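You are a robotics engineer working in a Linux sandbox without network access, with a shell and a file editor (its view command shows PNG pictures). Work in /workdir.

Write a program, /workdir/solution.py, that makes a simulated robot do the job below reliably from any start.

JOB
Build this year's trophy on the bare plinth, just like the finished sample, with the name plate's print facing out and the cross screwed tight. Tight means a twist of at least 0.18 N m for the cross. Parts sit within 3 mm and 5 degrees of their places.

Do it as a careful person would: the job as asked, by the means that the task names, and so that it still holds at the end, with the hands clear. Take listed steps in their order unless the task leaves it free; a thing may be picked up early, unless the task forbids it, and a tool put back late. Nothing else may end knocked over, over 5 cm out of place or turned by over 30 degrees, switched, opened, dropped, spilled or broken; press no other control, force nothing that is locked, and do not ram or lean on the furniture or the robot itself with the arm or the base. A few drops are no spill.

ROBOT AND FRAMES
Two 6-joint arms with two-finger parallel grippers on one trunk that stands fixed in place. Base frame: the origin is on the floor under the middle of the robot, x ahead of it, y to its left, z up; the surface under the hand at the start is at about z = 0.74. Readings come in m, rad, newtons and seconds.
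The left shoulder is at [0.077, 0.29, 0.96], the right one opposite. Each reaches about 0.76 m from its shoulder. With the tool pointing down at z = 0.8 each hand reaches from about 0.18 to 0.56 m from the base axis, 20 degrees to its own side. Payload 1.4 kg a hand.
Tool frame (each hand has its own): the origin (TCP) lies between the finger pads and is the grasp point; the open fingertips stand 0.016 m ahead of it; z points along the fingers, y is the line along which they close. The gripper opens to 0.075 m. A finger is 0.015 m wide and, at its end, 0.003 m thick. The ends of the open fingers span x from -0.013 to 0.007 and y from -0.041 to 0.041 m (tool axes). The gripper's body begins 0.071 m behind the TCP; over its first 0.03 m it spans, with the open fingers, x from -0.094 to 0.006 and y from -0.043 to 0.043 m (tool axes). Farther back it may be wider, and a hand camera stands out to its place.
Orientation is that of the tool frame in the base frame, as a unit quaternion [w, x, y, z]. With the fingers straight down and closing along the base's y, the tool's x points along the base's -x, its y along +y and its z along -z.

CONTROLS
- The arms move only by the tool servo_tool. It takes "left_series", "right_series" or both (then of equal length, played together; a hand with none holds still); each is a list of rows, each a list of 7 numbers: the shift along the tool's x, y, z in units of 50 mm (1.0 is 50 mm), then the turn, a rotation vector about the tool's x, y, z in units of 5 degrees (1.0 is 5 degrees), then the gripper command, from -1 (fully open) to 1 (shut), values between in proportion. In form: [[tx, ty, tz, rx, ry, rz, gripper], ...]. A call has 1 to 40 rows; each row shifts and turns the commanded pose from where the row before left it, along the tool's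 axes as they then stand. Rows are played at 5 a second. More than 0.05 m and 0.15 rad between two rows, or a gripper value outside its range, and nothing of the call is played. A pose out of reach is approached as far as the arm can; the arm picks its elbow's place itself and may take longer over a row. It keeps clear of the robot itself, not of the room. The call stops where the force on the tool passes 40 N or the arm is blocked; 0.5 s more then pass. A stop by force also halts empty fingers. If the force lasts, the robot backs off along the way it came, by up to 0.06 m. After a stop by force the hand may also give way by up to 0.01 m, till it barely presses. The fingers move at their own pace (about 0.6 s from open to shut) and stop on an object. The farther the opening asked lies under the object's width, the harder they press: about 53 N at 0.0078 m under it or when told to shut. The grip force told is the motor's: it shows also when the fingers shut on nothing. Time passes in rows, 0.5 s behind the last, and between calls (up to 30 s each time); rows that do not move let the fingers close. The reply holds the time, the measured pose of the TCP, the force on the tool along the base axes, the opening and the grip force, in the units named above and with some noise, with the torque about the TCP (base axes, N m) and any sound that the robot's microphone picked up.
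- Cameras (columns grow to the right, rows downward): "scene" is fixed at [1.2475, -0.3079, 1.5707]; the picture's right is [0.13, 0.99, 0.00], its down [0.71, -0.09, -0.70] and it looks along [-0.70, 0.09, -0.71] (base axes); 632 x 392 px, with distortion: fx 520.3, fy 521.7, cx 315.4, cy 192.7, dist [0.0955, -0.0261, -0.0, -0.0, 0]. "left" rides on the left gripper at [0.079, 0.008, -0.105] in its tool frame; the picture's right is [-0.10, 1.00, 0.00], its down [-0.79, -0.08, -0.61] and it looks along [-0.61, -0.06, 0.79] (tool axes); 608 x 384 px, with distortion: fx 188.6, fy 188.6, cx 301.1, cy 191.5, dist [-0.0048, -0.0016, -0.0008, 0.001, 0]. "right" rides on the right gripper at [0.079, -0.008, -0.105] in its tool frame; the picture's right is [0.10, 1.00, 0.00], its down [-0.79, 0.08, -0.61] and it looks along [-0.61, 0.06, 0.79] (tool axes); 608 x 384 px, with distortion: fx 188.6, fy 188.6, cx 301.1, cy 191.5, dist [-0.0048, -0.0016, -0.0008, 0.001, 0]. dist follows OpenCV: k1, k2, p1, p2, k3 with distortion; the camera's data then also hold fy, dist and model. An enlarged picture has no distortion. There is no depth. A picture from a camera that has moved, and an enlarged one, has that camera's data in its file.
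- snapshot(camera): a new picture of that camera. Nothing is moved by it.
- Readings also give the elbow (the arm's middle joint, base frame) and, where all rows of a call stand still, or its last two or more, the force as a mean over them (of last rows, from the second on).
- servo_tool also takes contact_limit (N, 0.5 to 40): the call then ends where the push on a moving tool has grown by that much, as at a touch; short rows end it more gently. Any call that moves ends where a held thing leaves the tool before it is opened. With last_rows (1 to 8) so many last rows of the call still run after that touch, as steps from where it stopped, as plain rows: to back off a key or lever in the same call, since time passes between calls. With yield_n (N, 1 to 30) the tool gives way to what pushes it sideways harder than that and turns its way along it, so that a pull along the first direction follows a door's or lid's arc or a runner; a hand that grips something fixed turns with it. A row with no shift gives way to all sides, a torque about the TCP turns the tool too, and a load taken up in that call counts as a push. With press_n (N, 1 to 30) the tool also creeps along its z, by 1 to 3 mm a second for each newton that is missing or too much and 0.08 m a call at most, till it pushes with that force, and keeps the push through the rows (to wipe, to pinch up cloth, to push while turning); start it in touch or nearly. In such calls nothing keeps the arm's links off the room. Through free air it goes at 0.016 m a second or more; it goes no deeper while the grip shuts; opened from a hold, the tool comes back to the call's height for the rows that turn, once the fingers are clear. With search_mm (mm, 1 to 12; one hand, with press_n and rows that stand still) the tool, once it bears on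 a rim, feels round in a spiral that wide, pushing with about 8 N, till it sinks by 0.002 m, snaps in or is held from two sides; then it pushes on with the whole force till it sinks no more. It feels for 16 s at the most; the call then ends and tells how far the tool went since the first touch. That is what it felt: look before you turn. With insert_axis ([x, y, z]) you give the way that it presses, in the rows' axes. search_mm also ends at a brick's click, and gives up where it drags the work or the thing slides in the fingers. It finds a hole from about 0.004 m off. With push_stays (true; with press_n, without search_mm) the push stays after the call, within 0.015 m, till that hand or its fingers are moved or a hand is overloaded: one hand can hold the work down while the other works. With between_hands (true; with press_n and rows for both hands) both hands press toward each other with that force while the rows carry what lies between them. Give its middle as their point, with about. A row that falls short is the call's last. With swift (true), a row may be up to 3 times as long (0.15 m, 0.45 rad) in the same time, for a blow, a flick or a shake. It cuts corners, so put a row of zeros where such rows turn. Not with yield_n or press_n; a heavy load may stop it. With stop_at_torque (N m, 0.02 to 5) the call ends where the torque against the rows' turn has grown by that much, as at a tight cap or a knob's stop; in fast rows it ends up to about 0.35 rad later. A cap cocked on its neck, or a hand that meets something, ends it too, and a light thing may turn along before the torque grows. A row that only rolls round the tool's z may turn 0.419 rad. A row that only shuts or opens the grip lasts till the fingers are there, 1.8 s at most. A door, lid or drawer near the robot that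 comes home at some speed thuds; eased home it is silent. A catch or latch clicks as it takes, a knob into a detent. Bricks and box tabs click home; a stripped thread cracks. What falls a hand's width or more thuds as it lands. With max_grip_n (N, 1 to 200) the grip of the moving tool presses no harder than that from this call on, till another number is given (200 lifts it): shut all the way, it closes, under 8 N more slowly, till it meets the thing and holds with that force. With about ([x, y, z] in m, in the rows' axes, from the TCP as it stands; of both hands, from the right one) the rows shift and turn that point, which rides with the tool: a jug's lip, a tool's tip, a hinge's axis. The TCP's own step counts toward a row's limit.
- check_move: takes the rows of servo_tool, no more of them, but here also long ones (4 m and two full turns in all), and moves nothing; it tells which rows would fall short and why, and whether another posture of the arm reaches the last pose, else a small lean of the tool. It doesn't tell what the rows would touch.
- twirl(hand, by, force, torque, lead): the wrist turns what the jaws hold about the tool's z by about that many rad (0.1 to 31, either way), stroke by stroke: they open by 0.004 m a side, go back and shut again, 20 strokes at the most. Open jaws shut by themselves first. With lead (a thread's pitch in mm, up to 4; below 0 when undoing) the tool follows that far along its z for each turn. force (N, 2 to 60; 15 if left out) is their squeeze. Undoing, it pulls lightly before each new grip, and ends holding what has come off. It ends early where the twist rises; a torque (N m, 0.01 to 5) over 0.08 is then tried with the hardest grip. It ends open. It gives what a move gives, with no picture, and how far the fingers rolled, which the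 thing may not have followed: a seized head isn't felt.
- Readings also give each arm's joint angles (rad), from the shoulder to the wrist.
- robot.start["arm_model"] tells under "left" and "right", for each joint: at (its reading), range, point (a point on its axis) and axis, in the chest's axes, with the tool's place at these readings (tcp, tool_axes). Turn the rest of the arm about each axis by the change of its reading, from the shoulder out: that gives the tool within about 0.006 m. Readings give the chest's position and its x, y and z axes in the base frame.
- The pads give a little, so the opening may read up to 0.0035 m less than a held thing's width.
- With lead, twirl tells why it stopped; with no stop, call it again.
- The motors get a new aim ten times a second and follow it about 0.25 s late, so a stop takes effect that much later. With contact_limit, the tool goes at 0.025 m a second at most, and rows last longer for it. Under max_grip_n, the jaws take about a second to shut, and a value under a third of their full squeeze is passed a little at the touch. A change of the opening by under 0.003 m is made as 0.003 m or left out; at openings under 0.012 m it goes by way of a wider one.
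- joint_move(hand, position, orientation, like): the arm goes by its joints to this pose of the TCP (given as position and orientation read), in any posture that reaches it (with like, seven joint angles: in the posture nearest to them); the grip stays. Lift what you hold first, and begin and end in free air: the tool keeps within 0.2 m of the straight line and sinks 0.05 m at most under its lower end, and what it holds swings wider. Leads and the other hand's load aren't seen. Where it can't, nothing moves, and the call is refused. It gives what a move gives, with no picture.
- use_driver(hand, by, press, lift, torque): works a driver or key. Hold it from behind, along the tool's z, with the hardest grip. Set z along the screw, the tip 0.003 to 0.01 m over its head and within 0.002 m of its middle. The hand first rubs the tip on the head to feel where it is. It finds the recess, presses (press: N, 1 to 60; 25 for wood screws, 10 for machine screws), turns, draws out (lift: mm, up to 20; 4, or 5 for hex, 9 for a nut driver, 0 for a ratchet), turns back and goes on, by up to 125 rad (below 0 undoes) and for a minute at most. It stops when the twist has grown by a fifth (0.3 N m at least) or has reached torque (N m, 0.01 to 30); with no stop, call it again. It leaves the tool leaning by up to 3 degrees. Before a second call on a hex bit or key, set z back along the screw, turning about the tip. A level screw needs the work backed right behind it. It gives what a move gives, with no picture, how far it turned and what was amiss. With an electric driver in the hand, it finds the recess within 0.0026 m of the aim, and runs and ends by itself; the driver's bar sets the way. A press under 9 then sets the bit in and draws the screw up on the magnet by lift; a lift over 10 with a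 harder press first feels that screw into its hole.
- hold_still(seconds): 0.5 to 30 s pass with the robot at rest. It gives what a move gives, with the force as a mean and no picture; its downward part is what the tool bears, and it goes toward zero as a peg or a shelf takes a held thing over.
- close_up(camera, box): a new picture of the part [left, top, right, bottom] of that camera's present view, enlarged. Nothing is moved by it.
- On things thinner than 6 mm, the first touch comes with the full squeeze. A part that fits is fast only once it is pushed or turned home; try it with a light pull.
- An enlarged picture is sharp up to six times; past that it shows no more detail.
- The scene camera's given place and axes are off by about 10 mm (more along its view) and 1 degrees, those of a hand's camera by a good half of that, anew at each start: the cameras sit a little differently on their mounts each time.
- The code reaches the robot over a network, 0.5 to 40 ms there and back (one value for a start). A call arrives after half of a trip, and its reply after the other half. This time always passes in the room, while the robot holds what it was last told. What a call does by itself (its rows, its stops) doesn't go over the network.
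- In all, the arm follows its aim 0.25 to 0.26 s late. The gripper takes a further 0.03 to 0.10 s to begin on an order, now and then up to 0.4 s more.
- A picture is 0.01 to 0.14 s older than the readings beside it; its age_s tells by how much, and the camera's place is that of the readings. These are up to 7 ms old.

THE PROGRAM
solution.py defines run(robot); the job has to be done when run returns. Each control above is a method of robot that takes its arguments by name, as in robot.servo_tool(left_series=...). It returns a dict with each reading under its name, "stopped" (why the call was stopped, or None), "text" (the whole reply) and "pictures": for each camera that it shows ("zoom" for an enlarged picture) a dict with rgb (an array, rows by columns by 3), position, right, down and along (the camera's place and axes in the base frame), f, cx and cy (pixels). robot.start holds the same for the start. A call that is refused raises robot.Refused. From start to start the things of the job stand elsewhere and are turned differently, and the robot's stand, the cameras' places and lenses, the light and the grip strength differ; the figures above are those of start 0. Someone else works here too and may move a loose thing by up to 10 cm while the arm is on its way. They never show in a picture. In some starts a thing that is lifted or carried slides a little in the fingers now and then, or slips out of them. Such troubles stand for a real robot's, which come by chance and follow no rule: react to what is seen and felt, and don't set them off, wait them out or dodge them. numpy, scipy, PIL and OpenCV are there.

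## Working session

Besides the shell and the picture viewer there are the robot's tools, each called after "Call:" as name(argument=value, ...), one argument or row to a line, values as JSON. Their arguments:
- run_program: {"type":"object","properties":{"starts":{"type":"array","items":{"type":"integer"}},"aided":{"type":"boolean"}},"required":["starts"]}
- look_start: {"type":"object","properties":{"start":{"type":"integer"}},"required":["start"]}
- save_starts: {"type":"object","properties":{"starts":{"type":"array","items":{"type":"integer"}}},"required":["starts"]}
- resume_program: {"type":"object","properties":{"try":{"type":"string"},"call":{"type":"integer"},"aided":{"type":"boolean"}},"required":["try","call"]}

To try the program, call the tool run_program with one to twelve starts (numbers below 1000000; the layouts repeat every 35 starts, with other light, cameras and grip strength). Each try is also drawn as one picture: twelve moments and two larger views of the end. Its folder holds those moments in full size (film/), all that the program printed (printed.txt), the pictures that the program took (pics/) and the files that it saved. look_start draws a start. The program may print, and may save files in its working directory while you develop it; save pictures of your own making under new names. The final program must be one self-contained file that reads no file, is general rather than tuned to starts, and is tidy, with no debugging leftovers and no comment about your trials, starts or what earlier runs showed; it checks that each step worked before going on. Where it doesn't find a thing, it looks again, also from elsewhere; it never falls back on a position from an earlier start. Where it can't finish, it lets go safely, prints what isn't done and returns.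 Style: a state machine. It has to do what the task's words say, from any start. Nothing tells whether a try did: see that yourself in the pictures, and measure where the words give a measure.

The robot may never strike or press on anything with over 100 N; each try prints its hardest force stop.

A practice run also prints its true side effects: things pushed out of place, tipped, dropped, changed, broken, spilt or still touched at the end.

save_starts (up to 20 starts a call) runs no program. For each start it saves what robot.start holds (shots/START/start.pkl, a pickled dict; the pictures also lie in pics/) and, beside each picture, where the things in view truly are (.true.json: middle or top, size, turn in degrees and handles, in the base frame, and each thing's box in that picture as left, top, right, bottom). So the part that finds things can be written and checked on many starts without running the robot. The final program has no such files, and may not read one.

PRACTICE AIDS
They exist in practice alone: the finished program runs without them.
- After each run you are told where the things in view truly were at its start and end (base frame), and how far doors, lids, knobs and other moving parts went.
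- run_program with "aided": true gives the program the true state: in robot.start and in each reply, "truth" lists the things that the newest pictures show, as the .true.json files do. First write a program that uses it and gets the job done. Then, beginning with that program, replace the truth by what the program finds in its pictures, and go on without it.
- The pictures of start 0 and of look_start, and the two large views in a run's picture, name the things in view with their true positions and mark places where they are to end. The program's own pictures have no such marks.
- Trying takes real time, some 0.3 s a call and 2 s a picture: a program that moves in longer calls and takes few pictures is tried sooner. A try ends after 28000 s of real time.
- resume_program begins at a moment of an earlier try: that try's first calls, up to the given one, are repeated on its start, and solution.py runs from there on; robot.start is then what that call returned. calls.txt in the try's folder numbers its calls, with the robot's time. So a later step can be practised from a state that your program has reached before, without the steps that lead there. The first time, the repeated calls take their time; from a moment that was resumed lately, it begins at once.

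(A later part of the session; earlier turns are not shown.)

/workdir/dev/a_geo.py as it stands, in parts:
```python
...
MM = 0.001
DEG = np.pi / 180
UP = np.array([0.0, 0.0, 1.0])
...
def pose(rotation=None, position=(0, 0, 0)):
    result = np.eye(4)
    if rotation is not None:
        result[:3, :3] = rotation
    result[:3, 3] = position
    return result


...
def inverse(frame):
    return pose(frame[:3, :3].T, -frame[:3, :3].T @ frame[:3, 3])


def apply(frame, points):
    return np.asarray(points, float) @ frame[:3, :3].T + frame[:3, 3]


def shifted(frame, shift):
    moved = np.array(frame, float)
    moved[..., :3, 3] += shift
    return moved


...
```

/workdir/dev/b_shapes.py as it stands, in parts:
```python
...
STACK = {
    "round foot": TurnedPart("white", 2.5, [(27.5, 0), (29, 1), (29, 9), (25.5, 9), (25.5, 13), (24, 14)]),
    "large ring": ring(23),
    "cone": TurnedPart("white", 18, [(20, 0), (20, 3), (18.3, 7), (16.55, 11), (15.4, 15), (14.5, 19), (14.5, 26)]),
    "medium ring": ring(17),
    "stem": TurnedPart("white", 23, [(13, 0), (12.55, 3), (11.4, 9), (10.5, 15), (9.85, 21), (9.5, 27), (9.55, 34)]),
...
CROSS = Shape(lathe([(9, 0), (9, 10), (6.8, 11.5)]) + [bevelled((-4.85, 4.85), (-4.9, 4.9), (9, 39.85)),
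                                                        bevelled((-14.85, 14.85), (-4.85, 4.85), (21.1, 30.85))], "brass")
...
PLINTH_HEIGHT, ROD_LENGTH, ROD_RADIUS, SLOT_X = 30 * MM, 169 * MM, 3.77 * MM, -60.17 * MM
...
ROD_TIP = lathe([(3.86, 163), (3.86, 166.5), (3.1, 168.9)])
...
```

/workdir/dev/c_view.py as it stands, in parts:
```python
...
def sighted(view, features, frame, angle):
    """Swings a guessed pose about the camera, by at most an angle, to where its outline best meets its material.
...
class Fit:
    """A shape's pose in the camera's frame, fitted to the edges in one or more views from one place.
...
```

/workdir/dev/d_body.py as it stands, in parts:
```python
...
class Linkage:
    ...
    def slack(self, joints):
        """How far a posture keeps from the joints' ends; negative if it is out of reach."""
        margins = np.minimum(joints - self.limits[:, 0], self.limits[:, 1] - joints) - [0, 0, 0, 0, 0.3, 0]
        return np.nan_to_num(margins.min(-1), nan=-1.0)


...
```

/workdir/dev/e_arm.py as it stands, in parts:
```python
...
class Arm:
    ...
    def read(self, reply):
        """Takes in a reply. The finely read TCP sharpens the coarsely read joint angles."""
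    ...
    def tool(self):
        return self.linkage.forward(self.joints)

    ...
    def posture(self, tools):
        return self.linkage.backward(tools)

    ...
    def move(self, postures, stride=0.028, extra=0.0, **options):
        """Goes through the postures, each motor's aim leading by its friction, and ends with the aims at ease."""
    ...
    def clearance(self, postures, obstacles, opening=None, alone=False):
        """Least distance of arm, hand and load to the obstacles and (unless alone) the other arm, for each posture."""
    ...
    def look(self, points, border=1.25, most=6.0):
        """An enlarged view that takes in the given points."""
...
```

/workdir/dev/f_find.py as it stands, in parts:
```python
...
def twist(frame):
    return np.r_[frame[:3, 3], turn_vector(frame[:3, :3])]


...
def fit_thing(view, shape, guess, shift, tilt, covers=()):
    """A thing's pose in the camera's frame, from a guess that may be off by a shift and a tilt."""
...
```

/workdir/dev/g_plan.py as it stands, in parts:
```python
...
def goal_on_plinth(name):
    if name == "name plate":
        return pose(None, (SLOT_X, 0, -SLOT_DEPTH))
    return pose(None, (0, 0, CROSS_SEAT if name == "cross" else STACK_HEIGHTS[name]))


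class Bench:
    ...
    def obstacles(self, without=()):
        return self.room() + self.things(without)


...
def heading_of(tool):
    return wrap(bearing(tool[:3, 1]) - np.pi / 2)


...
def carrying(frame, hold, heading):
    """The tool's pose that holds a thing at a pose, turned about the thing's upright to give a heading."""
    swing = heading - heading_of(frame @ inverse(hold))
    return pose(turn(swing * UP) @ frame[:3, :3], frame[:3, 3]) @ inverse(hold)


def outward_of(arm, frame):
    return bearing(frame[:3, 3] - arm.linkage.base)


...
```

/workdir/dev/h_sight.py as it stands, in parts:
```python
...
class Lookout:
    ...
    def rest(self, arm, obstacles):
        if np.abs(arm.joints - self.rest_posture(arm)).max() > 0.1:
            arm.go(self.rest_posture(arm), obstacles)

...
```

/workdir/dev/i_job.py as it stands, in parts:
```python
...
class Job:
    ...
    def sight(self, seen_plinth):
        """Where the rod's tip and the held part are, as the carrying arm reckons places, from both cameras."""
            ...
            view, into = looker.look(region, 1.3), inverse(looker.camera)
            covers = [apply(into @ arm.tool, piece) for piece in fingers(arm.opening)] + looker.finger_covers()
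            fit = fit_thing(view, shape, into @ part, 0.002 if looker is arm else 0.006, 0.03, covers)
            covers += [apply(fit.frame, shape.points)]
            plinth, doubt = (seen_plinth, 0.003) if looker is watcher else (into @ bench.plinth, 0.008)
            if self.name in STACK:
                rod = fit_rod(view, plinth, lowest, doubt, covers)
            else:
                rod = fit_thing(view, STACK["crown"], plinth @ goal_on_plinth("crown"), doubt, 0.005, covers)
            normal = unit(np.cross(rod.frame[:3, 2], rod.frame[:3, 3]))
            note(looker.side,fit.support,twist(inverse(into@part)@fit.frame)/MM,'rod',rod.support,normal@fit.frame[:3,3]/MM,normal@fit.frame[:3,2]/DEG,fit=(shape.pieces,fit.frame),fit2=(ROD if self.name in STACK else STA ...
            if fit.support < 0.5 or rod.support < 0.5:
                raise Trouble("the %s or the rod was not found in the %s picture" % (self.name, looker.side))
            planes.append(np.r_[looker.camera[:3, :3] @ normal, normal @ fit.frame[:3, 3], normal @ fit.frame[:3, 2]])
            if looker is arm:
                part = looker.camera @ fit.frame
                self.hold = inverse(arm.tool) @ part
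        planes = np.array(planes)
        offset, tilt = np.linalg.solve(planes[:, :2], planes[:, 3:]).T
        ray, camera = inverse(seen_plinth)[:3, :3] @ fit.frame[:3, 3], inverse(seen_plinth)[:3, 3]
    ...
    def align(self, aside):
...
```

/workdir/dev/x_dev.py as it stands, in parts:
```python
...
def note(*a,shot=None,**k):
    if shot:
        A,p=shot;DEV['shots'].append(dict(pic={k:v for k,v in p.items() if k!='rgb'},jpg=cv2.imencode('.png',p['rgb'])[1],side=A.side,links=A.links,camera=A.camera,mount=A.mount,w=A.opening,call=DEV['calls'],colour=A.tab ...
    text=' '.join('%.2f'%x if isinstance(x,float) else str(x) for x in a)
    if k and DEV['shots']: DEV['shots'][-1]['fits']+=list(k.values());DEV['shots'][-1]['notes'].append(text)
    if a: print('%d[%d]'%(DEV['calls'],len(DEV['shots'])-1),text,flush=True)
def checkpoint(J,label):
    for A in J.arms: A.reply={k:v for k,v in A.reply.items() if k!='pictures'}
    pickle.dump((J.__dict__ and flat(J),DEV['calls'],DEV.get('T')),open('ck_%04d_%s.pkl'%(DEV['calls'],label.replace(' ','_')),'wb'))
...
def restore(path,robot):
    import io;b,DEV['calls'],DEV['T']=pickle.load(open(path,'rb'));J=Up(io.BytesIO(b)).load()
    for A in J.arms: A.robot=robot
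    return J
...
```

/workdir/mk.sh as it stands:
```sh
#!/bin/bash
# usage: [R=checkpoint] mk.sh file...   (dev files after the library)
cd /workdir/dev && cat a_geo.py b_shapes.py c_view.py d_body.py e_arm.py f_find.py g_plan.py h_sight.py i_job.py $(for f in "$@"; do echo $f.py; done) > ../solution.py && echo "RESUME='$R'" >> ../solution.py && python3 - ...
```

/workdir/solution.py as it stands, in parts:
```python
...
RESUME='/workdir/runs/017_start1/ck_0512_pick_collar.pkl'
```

View /workdir/v/a.png

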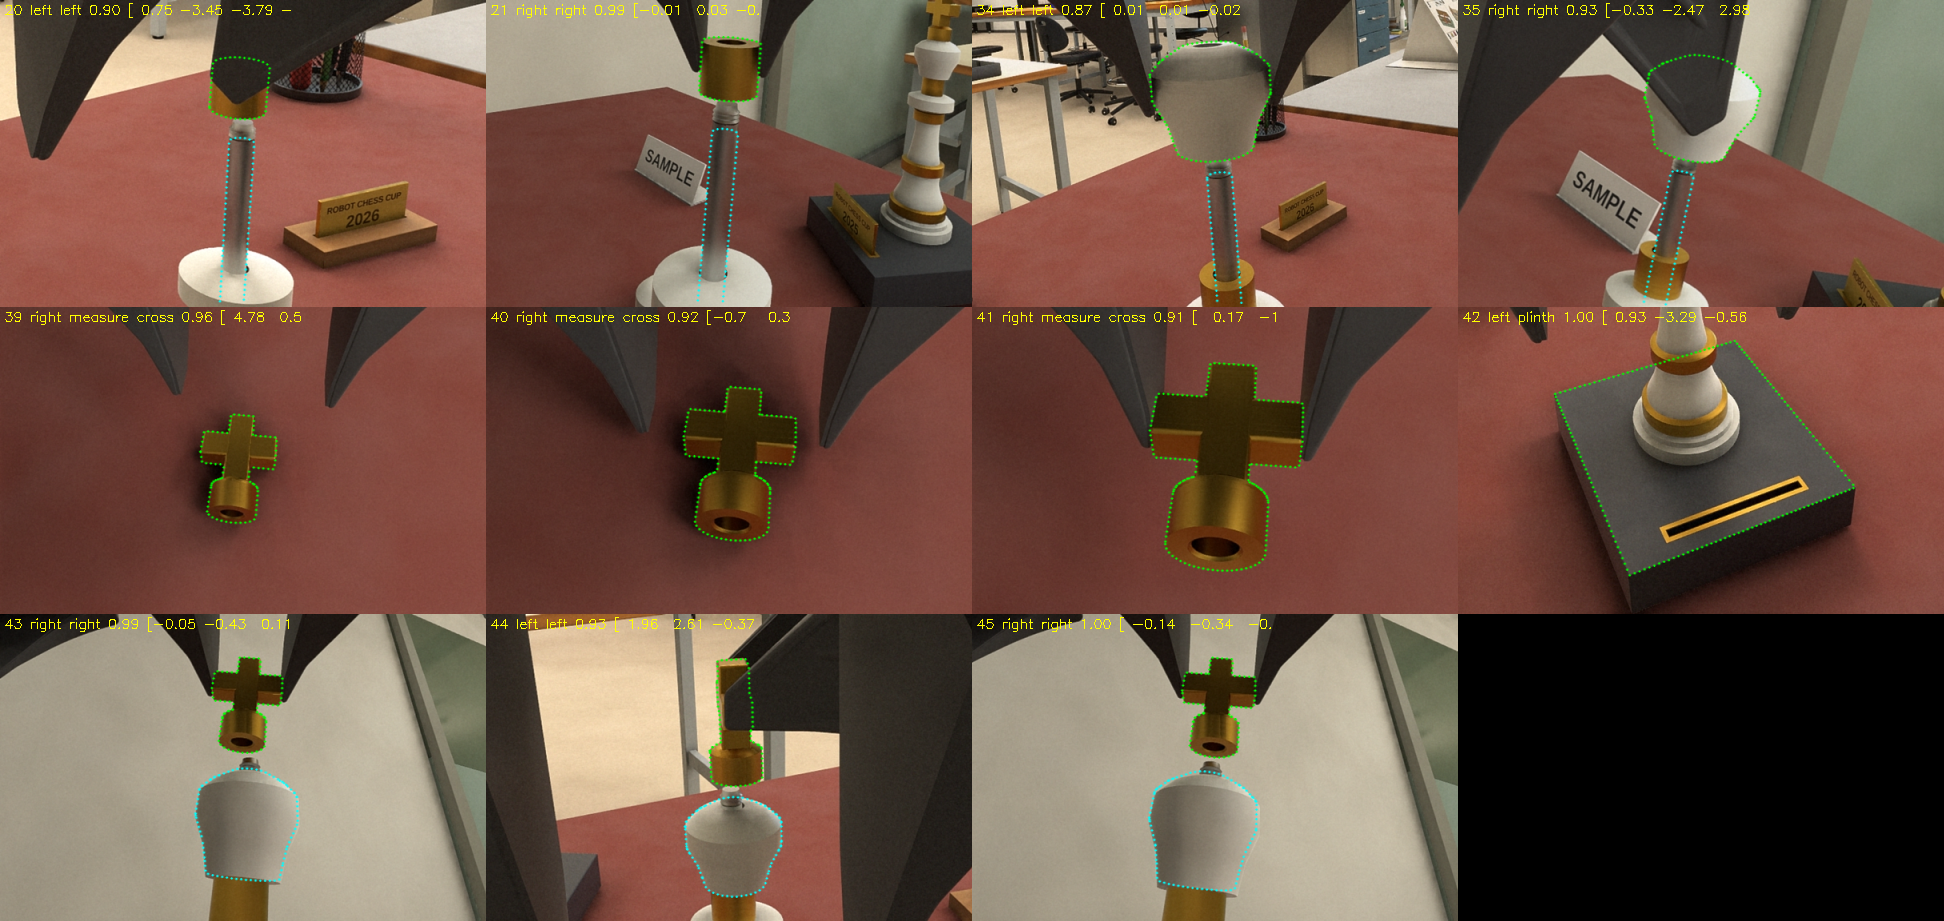

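```bash
cd /workdir; cat >> dev/f_find.py <<'E'


def fit_tip(view, frame, reach, covers=()):
    """Moves a guess of the plinth's pose until the top of its full stack, and then the rod's tip, meet their edges."""
    neck, crown = ([apply(goal_on_plinth(name), piece) for piece in STACK[name].pieces] for name in ("neck", "crown"))
    middle = apply(frame, neck[0].mean(0))
    _, swung = sighted(view, [(neck, "brass")], frame, 1.5 * reach / np.linalg.norm(middle))
    frame = shifted(frame, apply(swung, neck[0].mean(0)) - middle)
    stack = Fit([(view, neck + crown, None, covers)], frame, [0.003] * 3 + [0.004] * 3, (-9, -7, -5, -4))
    covers = list(covers) + [apply(stack.frame, piece * [0.85, 0.85, 1] - 0.0015 * UP) for piece in crown[-2:]]
    tip = Fit([(view, ROD_TIP, None, covers)], stack.frame, [0.0008] * 3 + [0.0005] * 3, (-5, -4, -3, -2))
    note('tip',stack.support,tip.support,twist(inverse(stack.frame)@tip.frame)/MM)
    return tip if tip.support > 0.6 else stack
E
python3 - <<'E'
s=open('/workdir/dev/i_job.py').read()
s=s.replace('''rod = fit_thing(view, STACK["crown"], plinth @ goal_on_plinth("crown"), doubt, 0.005, covers)''','rod = fit_tip(view, plinth, doubt, covers)')
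s=s.replace("ROD if self.name in STACK else STACK['crown'].pieces","ROD if self.name in STACK else ROD_TIP").replace("rod.support < 0.5","rod.support < 0.35")
open('/workdir/dev/i_job.py','w').write(s)
E
cat > dev/e11.py <<'E'
def tr(robot,A,n='cross'):
    r=robot.snapshot(camera='scene');T={t['name']:t for t in r['truth']}
    for k in(n,'bare plinth'):
        t=T.get(k);print('   truth',k,t and (t['centre'],t['yaw'],t['tilt'],t['foot_top_z']))
def main(robot):
    J=restore(RESUME,robot);A=J.arm;B=J.bench
    tip=B.plinth@pose(None,ROD_LENGTH*UP);hs=np.arange(-90,91,10)*DEG
    Q=A.posture(np.array([carrying(tip,J.hold,outward_of(A,tip)+h) for h in hs]))
    print(A.linkage.slack(Q),A.clearance(Q,B.obstacles(['rod','crown']),alone=True))
    seen,offset,shoulder=J.align(.5);J.aligned=seen,offset,shoulder
    checkpoint(J,'start cross')
    before=A.tool@J.hold
    A.move(A.joints+(offset[2]+0.007)*shoulder,0.003)
    note('entered',((A.tool@J.hold)[:3,3]-before[:3,3])/MM,A.force)
    tip,offset=J.sight(seen);tr(robot,A)
    J.lookout.rest(A.other,B.obstacles())
    J.tip=tip;J.offset=offset
    checkpoint(J,'stroke cross')
    h0=heading_of(A.tool)
    for k in range(1,6):
        tools=np.array([carrying(shifted(tip,(offset[2]-.002-.002*a/360)*UP),J.hold,h0-a*DEG) for a in np.linspace(k*20-18,k*20,10)])
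        A.move(A.posture(tools),.006)
        note('turn',(heading_of(A.tool)-h0)/DEG,((A.tool@J.hold)[:3,3]-tip[:3,3])/MM,A.force,A.reply[A.side+'_ft_torque']);tr(robot,A)
        A.other.look(apply(tip,CROSS.corners)-[0,0,.01],1.2)
    print(A.reply['text'])
    checkpoint(J,'stroked cross')
E
ls runs/018_start1/; R=/workdir/runs/018_start1/ck_0779_align_cross.pkl ./mk.sh x_truth x_dev e11
```

```text
calls.txt
ck_0512_pick_collar.pkl
ck_0549_thread_collar.pkl
ck_0580_pick_neck.pkl
ck_0601_thread_neck.pkl
ck_0662_pick_crown.pkl
ck_0699_thread_crown.pkl
ck_0760_pick_cross.pkl
ck_0779_align_cross.pkl
film
film.png
pics
printed.txt
shots.pkl
solution.py
```

Call:
resume_program(
  try="018_start1",
  call=779,
  aided=true,
)

```text
start 1: the program ran to its end; ended at 851 s after 58 calls; force stops 0; side effects: cup cross is still touched; picture: runs/019_start1/film.png
truly, at the start (base frame, m): round foot middle [0.336, -0.229, 0.747], turned 10.0 degrees; large ring middle [0.239, -0.11, 0.745], turned -56.0 degrees; cone middle [0.274, 0.227, 0.753], turned 137.0 degrees; medium ring middle [0.553, -0.033, 0.745], turned 83.0 degrees; stem middle [0.251, 0.115, 0.757], turned 72.0 degrees; small ring middle [0.399, 0.208, 0.745], turned -176.0 degrees; collar middle [0.532, 0.142, 0.747], turned 3.0 degrees; neck middle [0.449, -0.253, 0.747], turned -14.0 degrees; crown middle [0.468, 0.121, 0.756], turned 98.0 degrees; name plate middle [0.534, -0.293, 0.76], turned -98.0 degrees; cross middle [0.262, -0.228, 0.748], turned 128.0 degrees; bare plinth middle [0.37, -0.01, 0.84], turned -90.0 degrees; plate holder middle [0.534, -0.293, 0.746], turned -98.0 degrees; sample sign middle [0.603, 0.28, 0.76], turned -90.0 degrees; finished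 trophy middle [0.676, 0.052, 0.857], turned -122.0 degrees
truly, at the end (base frame, m): round foot middle [0.378, -0.01, 0.779], turned 79.0 degrees; large ring middle [0.378, -0.009, 0.791], turned -137.0 degrees; cone middle [0.378, -0.009, 0.809], turned 111.0 degrees; medium ring middle [0.378, -0.008, 0.827], turned 81.0 degrees; stem middle [0.378, -0.007, 0.848], turned 119.0 degrees; small ring middle [0.378, -0.007, 0.87], turned 155.0 degrees; collar middle [0.379, -0.007, 0.882], turned -37.0 degrees; neck middle [0.379, -0.006, 0.896], turned 20.0 degrees; crown middle [0.379, -0.006, 0.919], turned 75.0 degrees; name plate middle [0.534, -0.293, 0.76], turned -98.0 degrees; cross middle [0.379, -0.005, 0.959], turned 68.0 degrees; bare plinth middle [0.371, -0.008, 0.841], turned -90.0 degrees; finished trophy middle [0.676, 0.052, 0.857], turned -122.0 degrees; plate holder middle [0.534, -0.293, 0.746], turned -98.0 degrees; sample sign middle [0.603, 0.28, 0.76], turned -90.0 degrees
13  0.03  0.   -0.   -0.01  0.  ]
811[5] right 0.98 [ 0.   -0.14  0.04 -2.66  0.    0.9 ] rod 0.79 0.26 0.81
812[6] tip 0.89 0.00 [0. 0. 0. 0. 0. 0.]
812[6] left 0.94 [ 3.38  1.33 -0.51  9.3   9.78 -0.15] rod 0.89 -0.17 -1.36
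812[6] sight [-0.29 -0.06] 3.84 tilt [-1.16 -0.98]
812[6] miss [0.52 0.08 0.19]
814[6] entered [ 0.05  0.05 -5.4 ] [-1.3 -2.5  0.1]
815[7] tip 0.76 0.00 [0. 0. 0. 0. 0. 0.]
815[7] right 0.91 [ 0.06  0.23 -0.02  5.39 -1.94  4.53] rod 0.76 0.21 0.22
816[8] tip 0.92 0.00 [0. 0. 0. 0. 0. 0.]
816[8] left 0.94 [ 3.01  1.27 -1.63 11.02  3.14 -0.53] rod 0.92 -0.50 -0.50
816[8] sight [-0.34 -0.39] -2.59 tilt [-0.35 -0.4 ]
   truth cross ([0.378, -0.01, 0.958], 161.0, 0, [0.938, 0.978])
   truth bare plinth ([0.37, -0.01, 0.84], -90.0, 0, [0.74, 0.94])
821[8] turn -19.77 [-0.51  0.15 -2.67] [-0.8 -2.  -0.1] [-0.07, 0.1, -0.01]
   truth cross ([0.378, -0.01, 0.958], 141.0, 0, [0.938, 0.978])
   truth bare plinth ([0.37, -0.01, 0.84], -90.0, 0, [0.74, 0.94])
825[9] turn -39.87 [-0.76  0.21 -2.33] [-2.1 -3.  -0.5] [0.0, 0.04, 0.02]
   truth cross ([0.378, -0.01, 0.958], 121.0, 0, [0.938, 0.978])
   truth bare plinth ([0.37, -0.01, 0.84], -90.0, 0, [0.74, 0.94])
829[10] turn -60.46 [-0.81  0.15 -2.67] [-1.3 -1.7  0.7] [0.06, 0.1, 0.04]
   truth cross ([0.378, -0.01, 0.958], 100.0, 0, [0.938, 0.978])
   truth bare plinth ([0.37, -0.01, 0.84], -90.0, 0, [0.74, 0.939])
833[11] turn -80.51 [-1.25 -0.3  -3.33] [-0.7 -1.4  0.3] [0.05, 0.14, 0.03]
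   truth cross ([0.378, -0.01, 0.958], 80.0, 0, [0.937, 0.978])
   truth bare plinth ([0.37, -0.01, 0.84], -90.0, 0, [0.74, 0.939])
Traceback (most recent call last):
  File "solution.py", line 1384, in run
    try: main(robot)
         ~~~~^^^^^^^
  File "solution.py", line 1408, in main
    A.move(A.posture(tools),.006)
    ~~~~~~^^^^^^^^^^^^^^^^^^^^^^^
  File "solution.py", line 616, in move
    return stopped or self.play([self.links + SAG])
                      ~~~~~~~~~^^^^^^^^^^^^^^^^^^^^
  File "solution.py", line 582, in play
    reply = self.robot.servo_tool(**{self.side + "_series": np.array(rows).tolist()}, **options)
  File "solution.py", line 1357, in f
    DEV['calls']+=1;x=getattr(s.r,n)(**k)
                      ~~~~~~~~~~~~~~^^^^^
Refused: row 1 steps farther than a row can; nothing moved
real time 369
```

```bash
cd /workdir && ls && wc -l dev/*.py && cat mk.sh
```

```text
dev
grid.py
lay.py
mk.sh
mont.py
pics
runs
sh.py
shots
solution.py
start0
tab.py
v
    85 dev/a_geo.py
    24 dev/arm0.py
    67 dev/b_shapes.py
    35 dev/ba.py
   213 dev/c_view.py
   128 dev/d_body.py
    25 dev/e1.py
    13 dev/e10.py
    26 dev/e11.py
    17 dev/e2.py
    42 dev/e3.py
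    60 dev/e4.py
    24 dev/e5.py
    19 dev/e6.py
    26 dev/e7.py
    18 dev/e8.py
    27 dev/e9.py
   261 dev/e_arm.py
   167 dev/f_find.py
   165 dev/g_plan.py
   120 dev/h_sight.py
   124 dev/i_job.py
    38 dev/kin0.py
    95 dev/old_job.py
    24 dev/t1.py
    26 dev/t10.py
    37 dev/t11.py
    14 dev/t12.py
    53 dev/t13.py
    15 dev/t14.py
    26 dev/t15.py
    12 dev/t16.py
    11 dev/t17.py
     7 dev/t18.py
    10 dev/t19.py
    26 dev/t2.py
    20 dev/t20.py
    24 dev/t21.py
    15 dev/t22.py
    35 dev/t23.py
     8 dev/t24.py
    20 dev/t25.py
    18 dev/t26.py
    12 dev/t27.py
    17 dev/t28.py
     5 dev/t3.py
    11 dev/t4.py
    26 dev/t5.py
    18 dev/t6.py
    18 dev/t7.py
    23 dev/t8.py
    41 dev/t9.py
    15 dev/util.py
    16 dev/x_common.py
    38 dev/x_dev.py
    18 dev/x_truth.py
  2478 total
#!/bin/bash
# usage: [R=checkpoint] mk.sh file...   (dev files after the library)
cd /workdir/dev && cat a_geo.py b_shapes.py c_view.py d_body.py e_arm.py f_find.py g_plan.py h_sight.py i_job.py $(for f in "$@"; do echo $f.py; done) > ../solution.py && echo "RESUME='$R'" >> ../solution.py && python3 -m py_compile ../solution.py && rm -rf ../__pycache__
```

```bash
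cd /workdir && cat dev/a_geo.py dev/b_shapes.py dev/c_view.py
```

```text
import numpy as np
import cv2
from scipy.optimize import least_squares
from scipy.spatial.transform import Rotation

MM = 0.001
DEG = np.pi / 180
UP = np.array([0.0, 0.0, 1.0])


# ---------------------------------------------------------------- geometry

def turn(vector):
    """Rotation matrix of a rotation vector."""
    return cv2.Rodrigues(np.asarray(vector, float))[0]


def turn_vector(matrix):
    return Rotation.from_matrix(matrix).as_rotvec()


def pose(rotation=None, position=(0, 0, 0)):
    result = np.eye(4)
    if rotation is not None:
        result[:3, :3] = rotation
    result[:3, 3] = position
    return result


def standing(x, y, z, yaw=0.0):
    return pose(turn([0, 0, yaw]), (x, y, z))


def inverse(frame):
    return pose(frame[:3, :3].T, -frame[:3, :3].T @ frame[:3, 3])


def apply(frame, points):
    return np.asarray(points, float) @ frame[:3, :3].T + frame[:3, 3]


def shifted(frame, shift):
    moved = np.array(frame, float)
    moved[..., :3, 3] += shift
    return moved


def unit(vector):
    return np.asarray(vector, float) / np.linalg.norm(vector)


def wrap(angle):
    return (angle + np.pi) % (2 * np.pi) - np.pi


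def angle_between(a, b):
    return float(np.arccos(np.clip(unit(a) @ unit(b), -1, 1)))


def bearing(vector):
    return float(np.arctan2(vector[1], vector[0]))


def level(heading):
    return np.array([np.cos(heading), np.sin(heading), 0.0])


def leaning(heading, lean):
    """Tool axes with a level closing line and the fingers leaning from straight down toward the heading."""
    return turn([0, 0, heading]) @ turn([0, -lean, 0]) @ np.diag([-1.0, 1.0, -1.0])


def circle(radius, height, count=40):
    angles = np.arange(count) * 2 * np.pi / count
    return np.c_[radius * np.cos(angles), radius * np.sin(angles), np.full(count, height)]


def block(xs, ys, zs):
    return np.array([[x, y, z] for x in xs for y in ys for z in zs]) * MM


def lathe(profile):
    """Convex slices of a turned shape, from (radius, height) pairs in mm."""
    return [np.vstack([circle(*a), circle(*b)]) * MM for a, b in zip(profile, profile[1:]) if b[1] > a[1]]


# ---------------------------------------------------------------- the things, in mm

class Shape:
    """A thing's convex pieces in its own frame, with z along its upright axis and the origin at its foot."""

    def __init__(self, pieces, material, details=()):
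        self.pieces, self.material, self.details = pieces, material, list(details)
        self.points = np.vstack(pieces)
        low, high = self.points.min(0), self.points.max(0)
        self.corners = block(*np.c_[low, high] / MM)
        self.middle, self.radius, self.height = (low + high) / 2, high[0], high[2]


class TurnedPart(Shape):
    """A part with a hole for the rod. It is pinched from a height upward, where its side is straight."""

    def __init__(self, material, pinch, profile):
        super().__init__(lathe(profile), material, [circle(4.3, profile[-1][1]) * MM])
        self.pinch = pinch * MM
        self.width = 2 * max(radius for radius, height in profile if height >= pinch) * MM


def ring(radius):
    return TurnedPart("brass", 2.5, [(radius - 1.5, 0), (radius, 1), (radius, 9), (radius - 1.5, 10)])


def bevelled(xs, ys, zs, by=0.45):
    inner = [(low + by, high - by) for low, high in (xs, ys, zs)]
    return np.vstack([block(xs, inner[1], inner[2]), block(inner[0], ys, inner[2]), block(inner[0], inner[1], zs)])


STACK = {
    "round foot": TurnedPart("white", 2.5, [(27.5, 0), (29, 1), (29, 9), (25.5, 9), (25.5, 13), (24, 14)]),
    "large ring": ring(23),
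    "cone": TurnedPart("white", 18, [(20, 0), (20, 3), (18.3, 7), (16.55, 11), (15.4, 15), (14.5, 19), (14.5, 26)]),
    "medium ring": ring(17),
    "stem": TurnedPart("white", 23, [(13, 0), (12.55, 3), (11.4, 9), (10.5, 15), (9.85, 21), (9.5, 27), (9.55, 34)]),
    "small ring": ring(12),
    "collar": TurnedPart("white", 3, [(15, 0), (18, 2), (18, 10), (10, 13)]),
    "neck": TurnedPart("brass", 5, [(8.5, 0), (8.5, 15)]),
    "crown": TurnedPart("white", 13, [(11.55, 0), (12.55, 4), (14, 9), (17.5, 16), (17.5, 24), (14.5, 27), (8, 31)]),
}
CROSS = Shape(lathe([(9, 0), (9, 10), (6.8, 11.5)]) + [bevelled((-4.85, 4.85), (-4.9, 4.9), (9, 39.85)),
                                                        bevelled((-14.85, 14.85), (-4.85, 4.85), (21.1, 30.85))], "brass")
PLATE = Shape([bevelled((-1.5, 1.5), (-35, 35), (0, 34), 0.2)], "brass")        # its print faces along -x
HOLDER = Shape([block((-18, 18), (-45, 45), (0, 12))], "brass")
SHAPES = {**STACK, "cross": CROSS, "name plate": PLATE, "holder": HOLDER}

# The plinth's frame: origin on its top face at the rod, x away from the slot.
PLINTH_HEIGHT, ROD_LENGTH, ROD_RADIUS, SLOT_X = 30 * MM, 169 * MM, 3.77 * MM, -60.17 * MM
PLINTH_BLOCK = [block((-73, 57), (-60, 60), (-29, 0))]
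PLINTH_FACE = [np.vstack([block((-72.4, 56.4), (-59.4, 59.4), (0,)), block((-73, 57), (-60, 60), (-0.43,))])]
SLOT_RIM = [block((-64.77, -55.56), (-38.17, 38.17), (0, 0.01))]
SLOT = [block((-62.29, -58.05), (-35.9, 35.9), (0, 0.01))]
ROD = lathe([(3.77, 0), (3.77, 163)])
ROD_TIP = lathe([(3.86, 163), (3.86, 166.5), (3.1, 168.9)])

FINGER_SECTIONS = [(16, -4.1, 2.8), (1.8, -16.8, 5.25), (-11.3, -24.6, 7.55), (-35, -38.3, 17.3), (-71, -60, 30)]


def fingers(opening):
    """Convex pieces of both fingers in the tool's frame, from sections of (z, least x, thickness)."""
    half = opening / MM / 2
    return [np.vstack([block((low, 7), (side * half, side * (half + thick)), (z,)) for z, low, thick in pair])
            for pair in zip(FINGER_SECTIONS, FINGER_SECTIONS[1:]) for side in (-1, 1)]


# ---------------------------------------------------------------- pictures

class View:
    """An enlarged (distortion-free) picture, its lens and its material maps."""

    def __init__(self, picture, camera=None, table_colour=None):
        self.camera = camera
        self.rgb = picture["rgb"].astype(np.float32)
        self.height, self.width = self.rgb.shape[:2]
        self.focal = picture["f"]
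        self.centre = np.array([picture["cx"], picture["cy"]])
        logs = np.log(cv2.GaussianBlur(self.rgb, (0, 0), 0.9) + 6.0)
        green, blue, light = logs[..., 1] - logs[..., 0], logs[..., 2] - logs[..., 1], logs[..., 1]
        reddish = (green < -0.42) & (blue > -0.5) & (logs[..., 0] > 3.7)
        if reddish.mean() > 0.15 or table_colour is None:
            table_colour = [float(np.median(m[reddish])) for m in (green, blue, light)] if reddish.any() \
                else [-0.68, -0.12, 4.2]
        self.table_colour = table_colour
        green, blue, light = (m - c for m, c in zip((green, blue, light), table_colour))
        brass = ramp(-blue, 0.25, 0.55)
        grey = ramp(green, 0.17, 0.37) * (1 - brass)
        bright = ramp(light, 0.15, 0.45)
        self.maps = {"brass": brass, "grey": grey, "white": grey * ramp(light, 0.0, 0.3),
                     "dark": np.maximum(grey * (1 - bright), ramp(-light, 0.45, 0.8)),
                     "table": (1 - brass) * (1 - grey)}

    def project(self, points):
        return points[..., :2] / np.maximum(points[..., 2:], 0.005) * self.focal + self.centre

    def ray(self, pixel):
        return np.r_[(np.asarray(pixel) - self.centre) / self.focal, 1.0]

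    def on_plane(self, pixel, height):
        """Where the ray through a pixel meets a level plane; far away if it does not."""
        ray = self.camera[:3, :3] @ self.ray(pixel)
        return self.camera[:3, 3] + ray * (height - self.camera[2, 3]) / min(ray[2], -0.02)

    def contains(self, pixels, margin=0.0):
        return np.all((pixels > margin) & (pixels < [self.width - 1 - margin, self.height - 1 - margin]), axis=-1)

    def across(self, image, pixels, normals, offsets):
        """Samples of an image along the normals through the pixels."""
        at = (pixels[:, None] + offsets[None, :, None] * normals[:, None]).astype(np.float32)
        return cv2.remap(image, at[..., 0], at[..., 1], cv2.INTER_LINEAR, borderMode=cv2.BORDER_REPLICATE)

    def material_edges(self, pixels, normals, material, reach):
        """Offsets at which a material ends along each normal, and how clearly it does."""
        band = int(np.clip(reach // 2, 2, 6))
        offsets = np.arange(-reach - band, reach + band) + 0.5
        sums = np.cumsum(np.pad(self.across(self.maps[material], pixels, normals, offsets), ((0, 0), (1, 0))), 1)
        step = (2 * sums[:, band:-band] - sums[:, :-2 * band] - sums[:, 2 * band:]) / band
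        places = np.arange(-reach, reach + 1)
        best = np.argmax(step * (1 - 0.3 * np.abs(places) / reach), 1)
        return places[best].astype(float), step[np.arange(len(best)), best]

    def colour_edges(self, pixels, normals, reach):
        """Sub-pixel offsets of the strongest colour step along each normal, and its clarity."""
        offsets = np.arange(-reach - 2, reach + 2.01, 0.5)
        colours = self.across(self.rgb, pixels, normals, offsets)
        smooth = (colours[:, :-2] + colours[:, 1:-1] + colours[:, 2:]) / 3
        step = np.linalg.norm(smooth[:, 4:] - smooth[:, :-4], axis=2)
        places = offsets[3:-3]
        best = 1 + np.argmax((step * (1 - 0.4 * np.abs(places) / reach))[:, 1:-1], 1)
        before, peak, after = (step[np.arange(len(best)), best + k] for k in (-1, 0, 1))
        fraction = np.clip((before - after) / np.minimum(2 * (before - 2 * peak + after), -1e-3), -1, 1)
        return places[best] + 0.5 * fraction, np.clip((peak - 4) / 16, 0, 1)


def ramp(values, low, high):
    return np.clip((values - low) / (high - low), 0, 1).astype(np.float32)


def hull_of(view, points):
    """Indices and pixels of the convex outline of camera-frame points, with its outward normals."""
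    pixels = view.project(points)
    order = cv2.convexHull(pixels.astype(np.float32), returnPoints=False, clockwise=False).ravel()
    sides = np.roll(pixels[order], -1, 0) - pixels[order]
    lengths = np.maximum(np.linalg.norm(sides, axis=1), 1e-9)
    return order, pixels[order], np.c_[sides[:, 1], -sides[:, 0]] / lengths[:, None], lengths


def within(hull, pixels, margin=0.0):
    _, corners, normals, _ = hull
    return np.all(pixels @ normals.T - np.sum(corners * normals, 1) < margin, axis=1)


def outline(view, pieces, frame, covers=(), spacing=3.0):
    """Points on the visible silhouette of a union of convex pieces (in their own frame) and their normals.

    frame takes the pieces into the camera's frame; covers are pieces that hide them, already in that frame.
    """
    placed = [apply(frame, piece) for piece in pieces]
    hulls = [hull_of(view, points) for points in placed]
    points, normals, owners = [], [], []
    for index, (piece, (order, _, outward, lengths)) in enumerate(zip(pieces, hulls)):
        ends = np.cumsum(lengths)
        at = np.arange(0.5, ends[-1], max(spacing, ends[-1] / 600))
        side = np.searchsorted(ends, at)
        share = (1 - (ends[side] - at) / lengths[side])[:, None]
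        points.append(piece[order[side]] * (1 - share) + piece[np.roll(order, -1)[side]] * share)
        normals.append(outward[side])
        owners.append(np.full(len(at), index))
    points, normals, owners = np.vstack(points), np.vstack(normals), np.concatenate(owners)
    pixels = view.project(apply(frame, points))
    keep = view.contains(pixels, 3)
    for index, hull in enumerate(hulls):
        keep &= (owners == index) | ~within(hull, pixels + 0.3 * normals)
    for cover in covers:
        keep &= ~within(hull_of(view, cover), pixels, 2 + view.focal * 0.004)
    return points[keep], normals[keep]


def blobs(mask, least):
    """The mask of each connected patch that has at least so many pixels."""
    count, labels, stats, _ = cv2.connectedComponentsWithStats(mask.astype(np.uint8))
    return [labels == index for index in range(1, count) if stats[index, cv2.CC_STAT_AREA] >= least]


def grown(mask, by):
    size = 2 * abs(by) + 1
    return (cv2.dilate if by > 0 else cv2.erode)(mask.astype(np.uint8), np.ones((size, size), np.uint8)) > 0


def centroid(mask):
    return np.array([columns.mean(), rows.mean()])


def silhouette(view, pieces, frame):
    mask = np.zeros((view.height, view.width), np.uint8)
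    for piece in pieces:
        corners = np.clip(hull_of(view, apply(frame, piece))[1], -4000, 4000)
        cv2.fillConvexPoly(mask, np.round(corners * 8).astype(np.int32), 1, shift=3)
    return mask > 0


def sighted(view, features, frame, angle):
    """Swings a guessed pose about the camera, by at most an angle, to where its outline best meets its material.

    Returns how well it meets there, and that pose.
    """
    reach = int(np.clip(angle * view.focal, 4, 400))
    step = max(1, reach // 40)
    shifts = np.arange(-(reach // step), reach // step + 1)
    total = np.zeros((len(shifts), len(shifts)))
    for pieces, material in features:
        small = cv2.resize(view.maps[material], None, fx=1 / step, fy=1 / step, interpolation=cv2.INTER_AREA)
        margin = len(shifts) // 2
        mask = np.zeros(np.array(small.shape) + 2 * margin, np.uint8)
        for piece in pieces:
            corners = np.clip(hull_of(view, apply(frame, piece))[1] / step + margin, -4000, 4000)
            cv2.fillConvexPoly(mask, np.round(corners * 8).astype(np.int32), 1, shift=3)
        ring = np.ones((7, 7), np.uint8)
        inner, outer = mask - cv2.erode(mask, ring), cv2.dilate(mask, ring) - mask
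        template = (inner / max(inner.sum(), 1) - outer / max(outer.sum(), 1)).astype(np.float32)
        total += cv2.matchTemplate(np.pad(small - 0.5, 2 * margin), template, cv2.TM_CCORR)
    total *= 1 - 0.25 * np.hypot(*np.meshgrid(shifts, shifts)) * step / reach
    row, column = np.unravel_index(np.argmax(total), total.shape)
    middle = np.clip(view.project(apply(frame, np.vstack(features[0][0]).mean(0))), 0, [view.width, view.height])
    before, after = unit(view.ray(middle)), unit(view.ray(middle + step * shifts[[column, row]]))
    return total.max() / len(features), pose(turn(np.cross(before, after))) @ frame


class Fit:
    """A shape's pose in the camera's frame, fitted to the edges in one or more views from one place.

    features: (view, convex pieces, material or None, covers) for each outline that is to be matched.
    spread: how far the guess may be off, along and about the shape's own axes.
    """

    def __init__(self, features, guess, spread, reaches=(24, 12, 6, -3, -2)):
        self.frame, self.support, self.error = guess, 0.0, np.inf
        self.covariance = np.diag(np.square(spread))
        change = np.zeros(6)
        for reach in reaches:
            matches = [self.match(*feature, reach) for feature in features]
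            if sum(np.count_nonzero(match[-1] > 0.3) for match in matches) < 12:
                self.support = 0.0
                return
            for _ in range(4):
                slopes, misses, weights = (np.concatenate(part) for part in
                                           zip(*(self.linearise(*match) for match in matches)))
                scale = max(0.6, abs(reach) / 4)
                trust = weights / (1 + (misses / scale) ** 2) ** 2 / (2.5 * scale) ** 2
                information = (slopes.T * trust) @ slopes + np.diag(1 / np.square(spread))
                change += np.linalg.solve(information, (slopes.T * trust) @ misses - change / np.square(spread))
                self.frame = guess @ pose(turn(change[3:]), change[:3])
        self.covariance = np.linalg.inv(information)
        close = (np.abs(misses) < 1.2) & (weights > 0.3)
        self.support = float(close.mean())
        self.error = float(np.sqrt(np.mean(misses[close] ** 2))) if close.any() else np.inf

    def match(self, view, pieces, material, covers, reach):
        """Positive reaches look for the end of the material, negative ones for the exact colour step."""
        points, normals = outline(view, pieces, self.frame, covers)
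        pixels = view.project(apply(self.frame, points))
        if not len(points):
            offsets = weights = np.zeros(0)
        elif reach > 0 and material:
            offsets, weights = view.material_edges(pixels, normals, material, reach)
            weights = np.where(weights > 0.3, weights, 0.0)
        else:
            offsets, weights = view.colour_edges(pixels, normals, abs(reach))
        return view, points, normals, pixels + offsets[:, None] * normals, weights

    def linearise(self, view, points, normals, targets, weights):
        seen = apply(self.frame, points)
        depth = np.maximum(seen[:, 2:], 0.005)
        along = view.focal / depth * np.c_[normals, -np.sum(normals * seen[:, :2], 1) / depth[:, 0]]
        along = along @ self.frame[:3, :3]
        return np.c_[along, np.cross(points, along)], np.sum((targets - view.project(seen)) * normals, 1), weights
```

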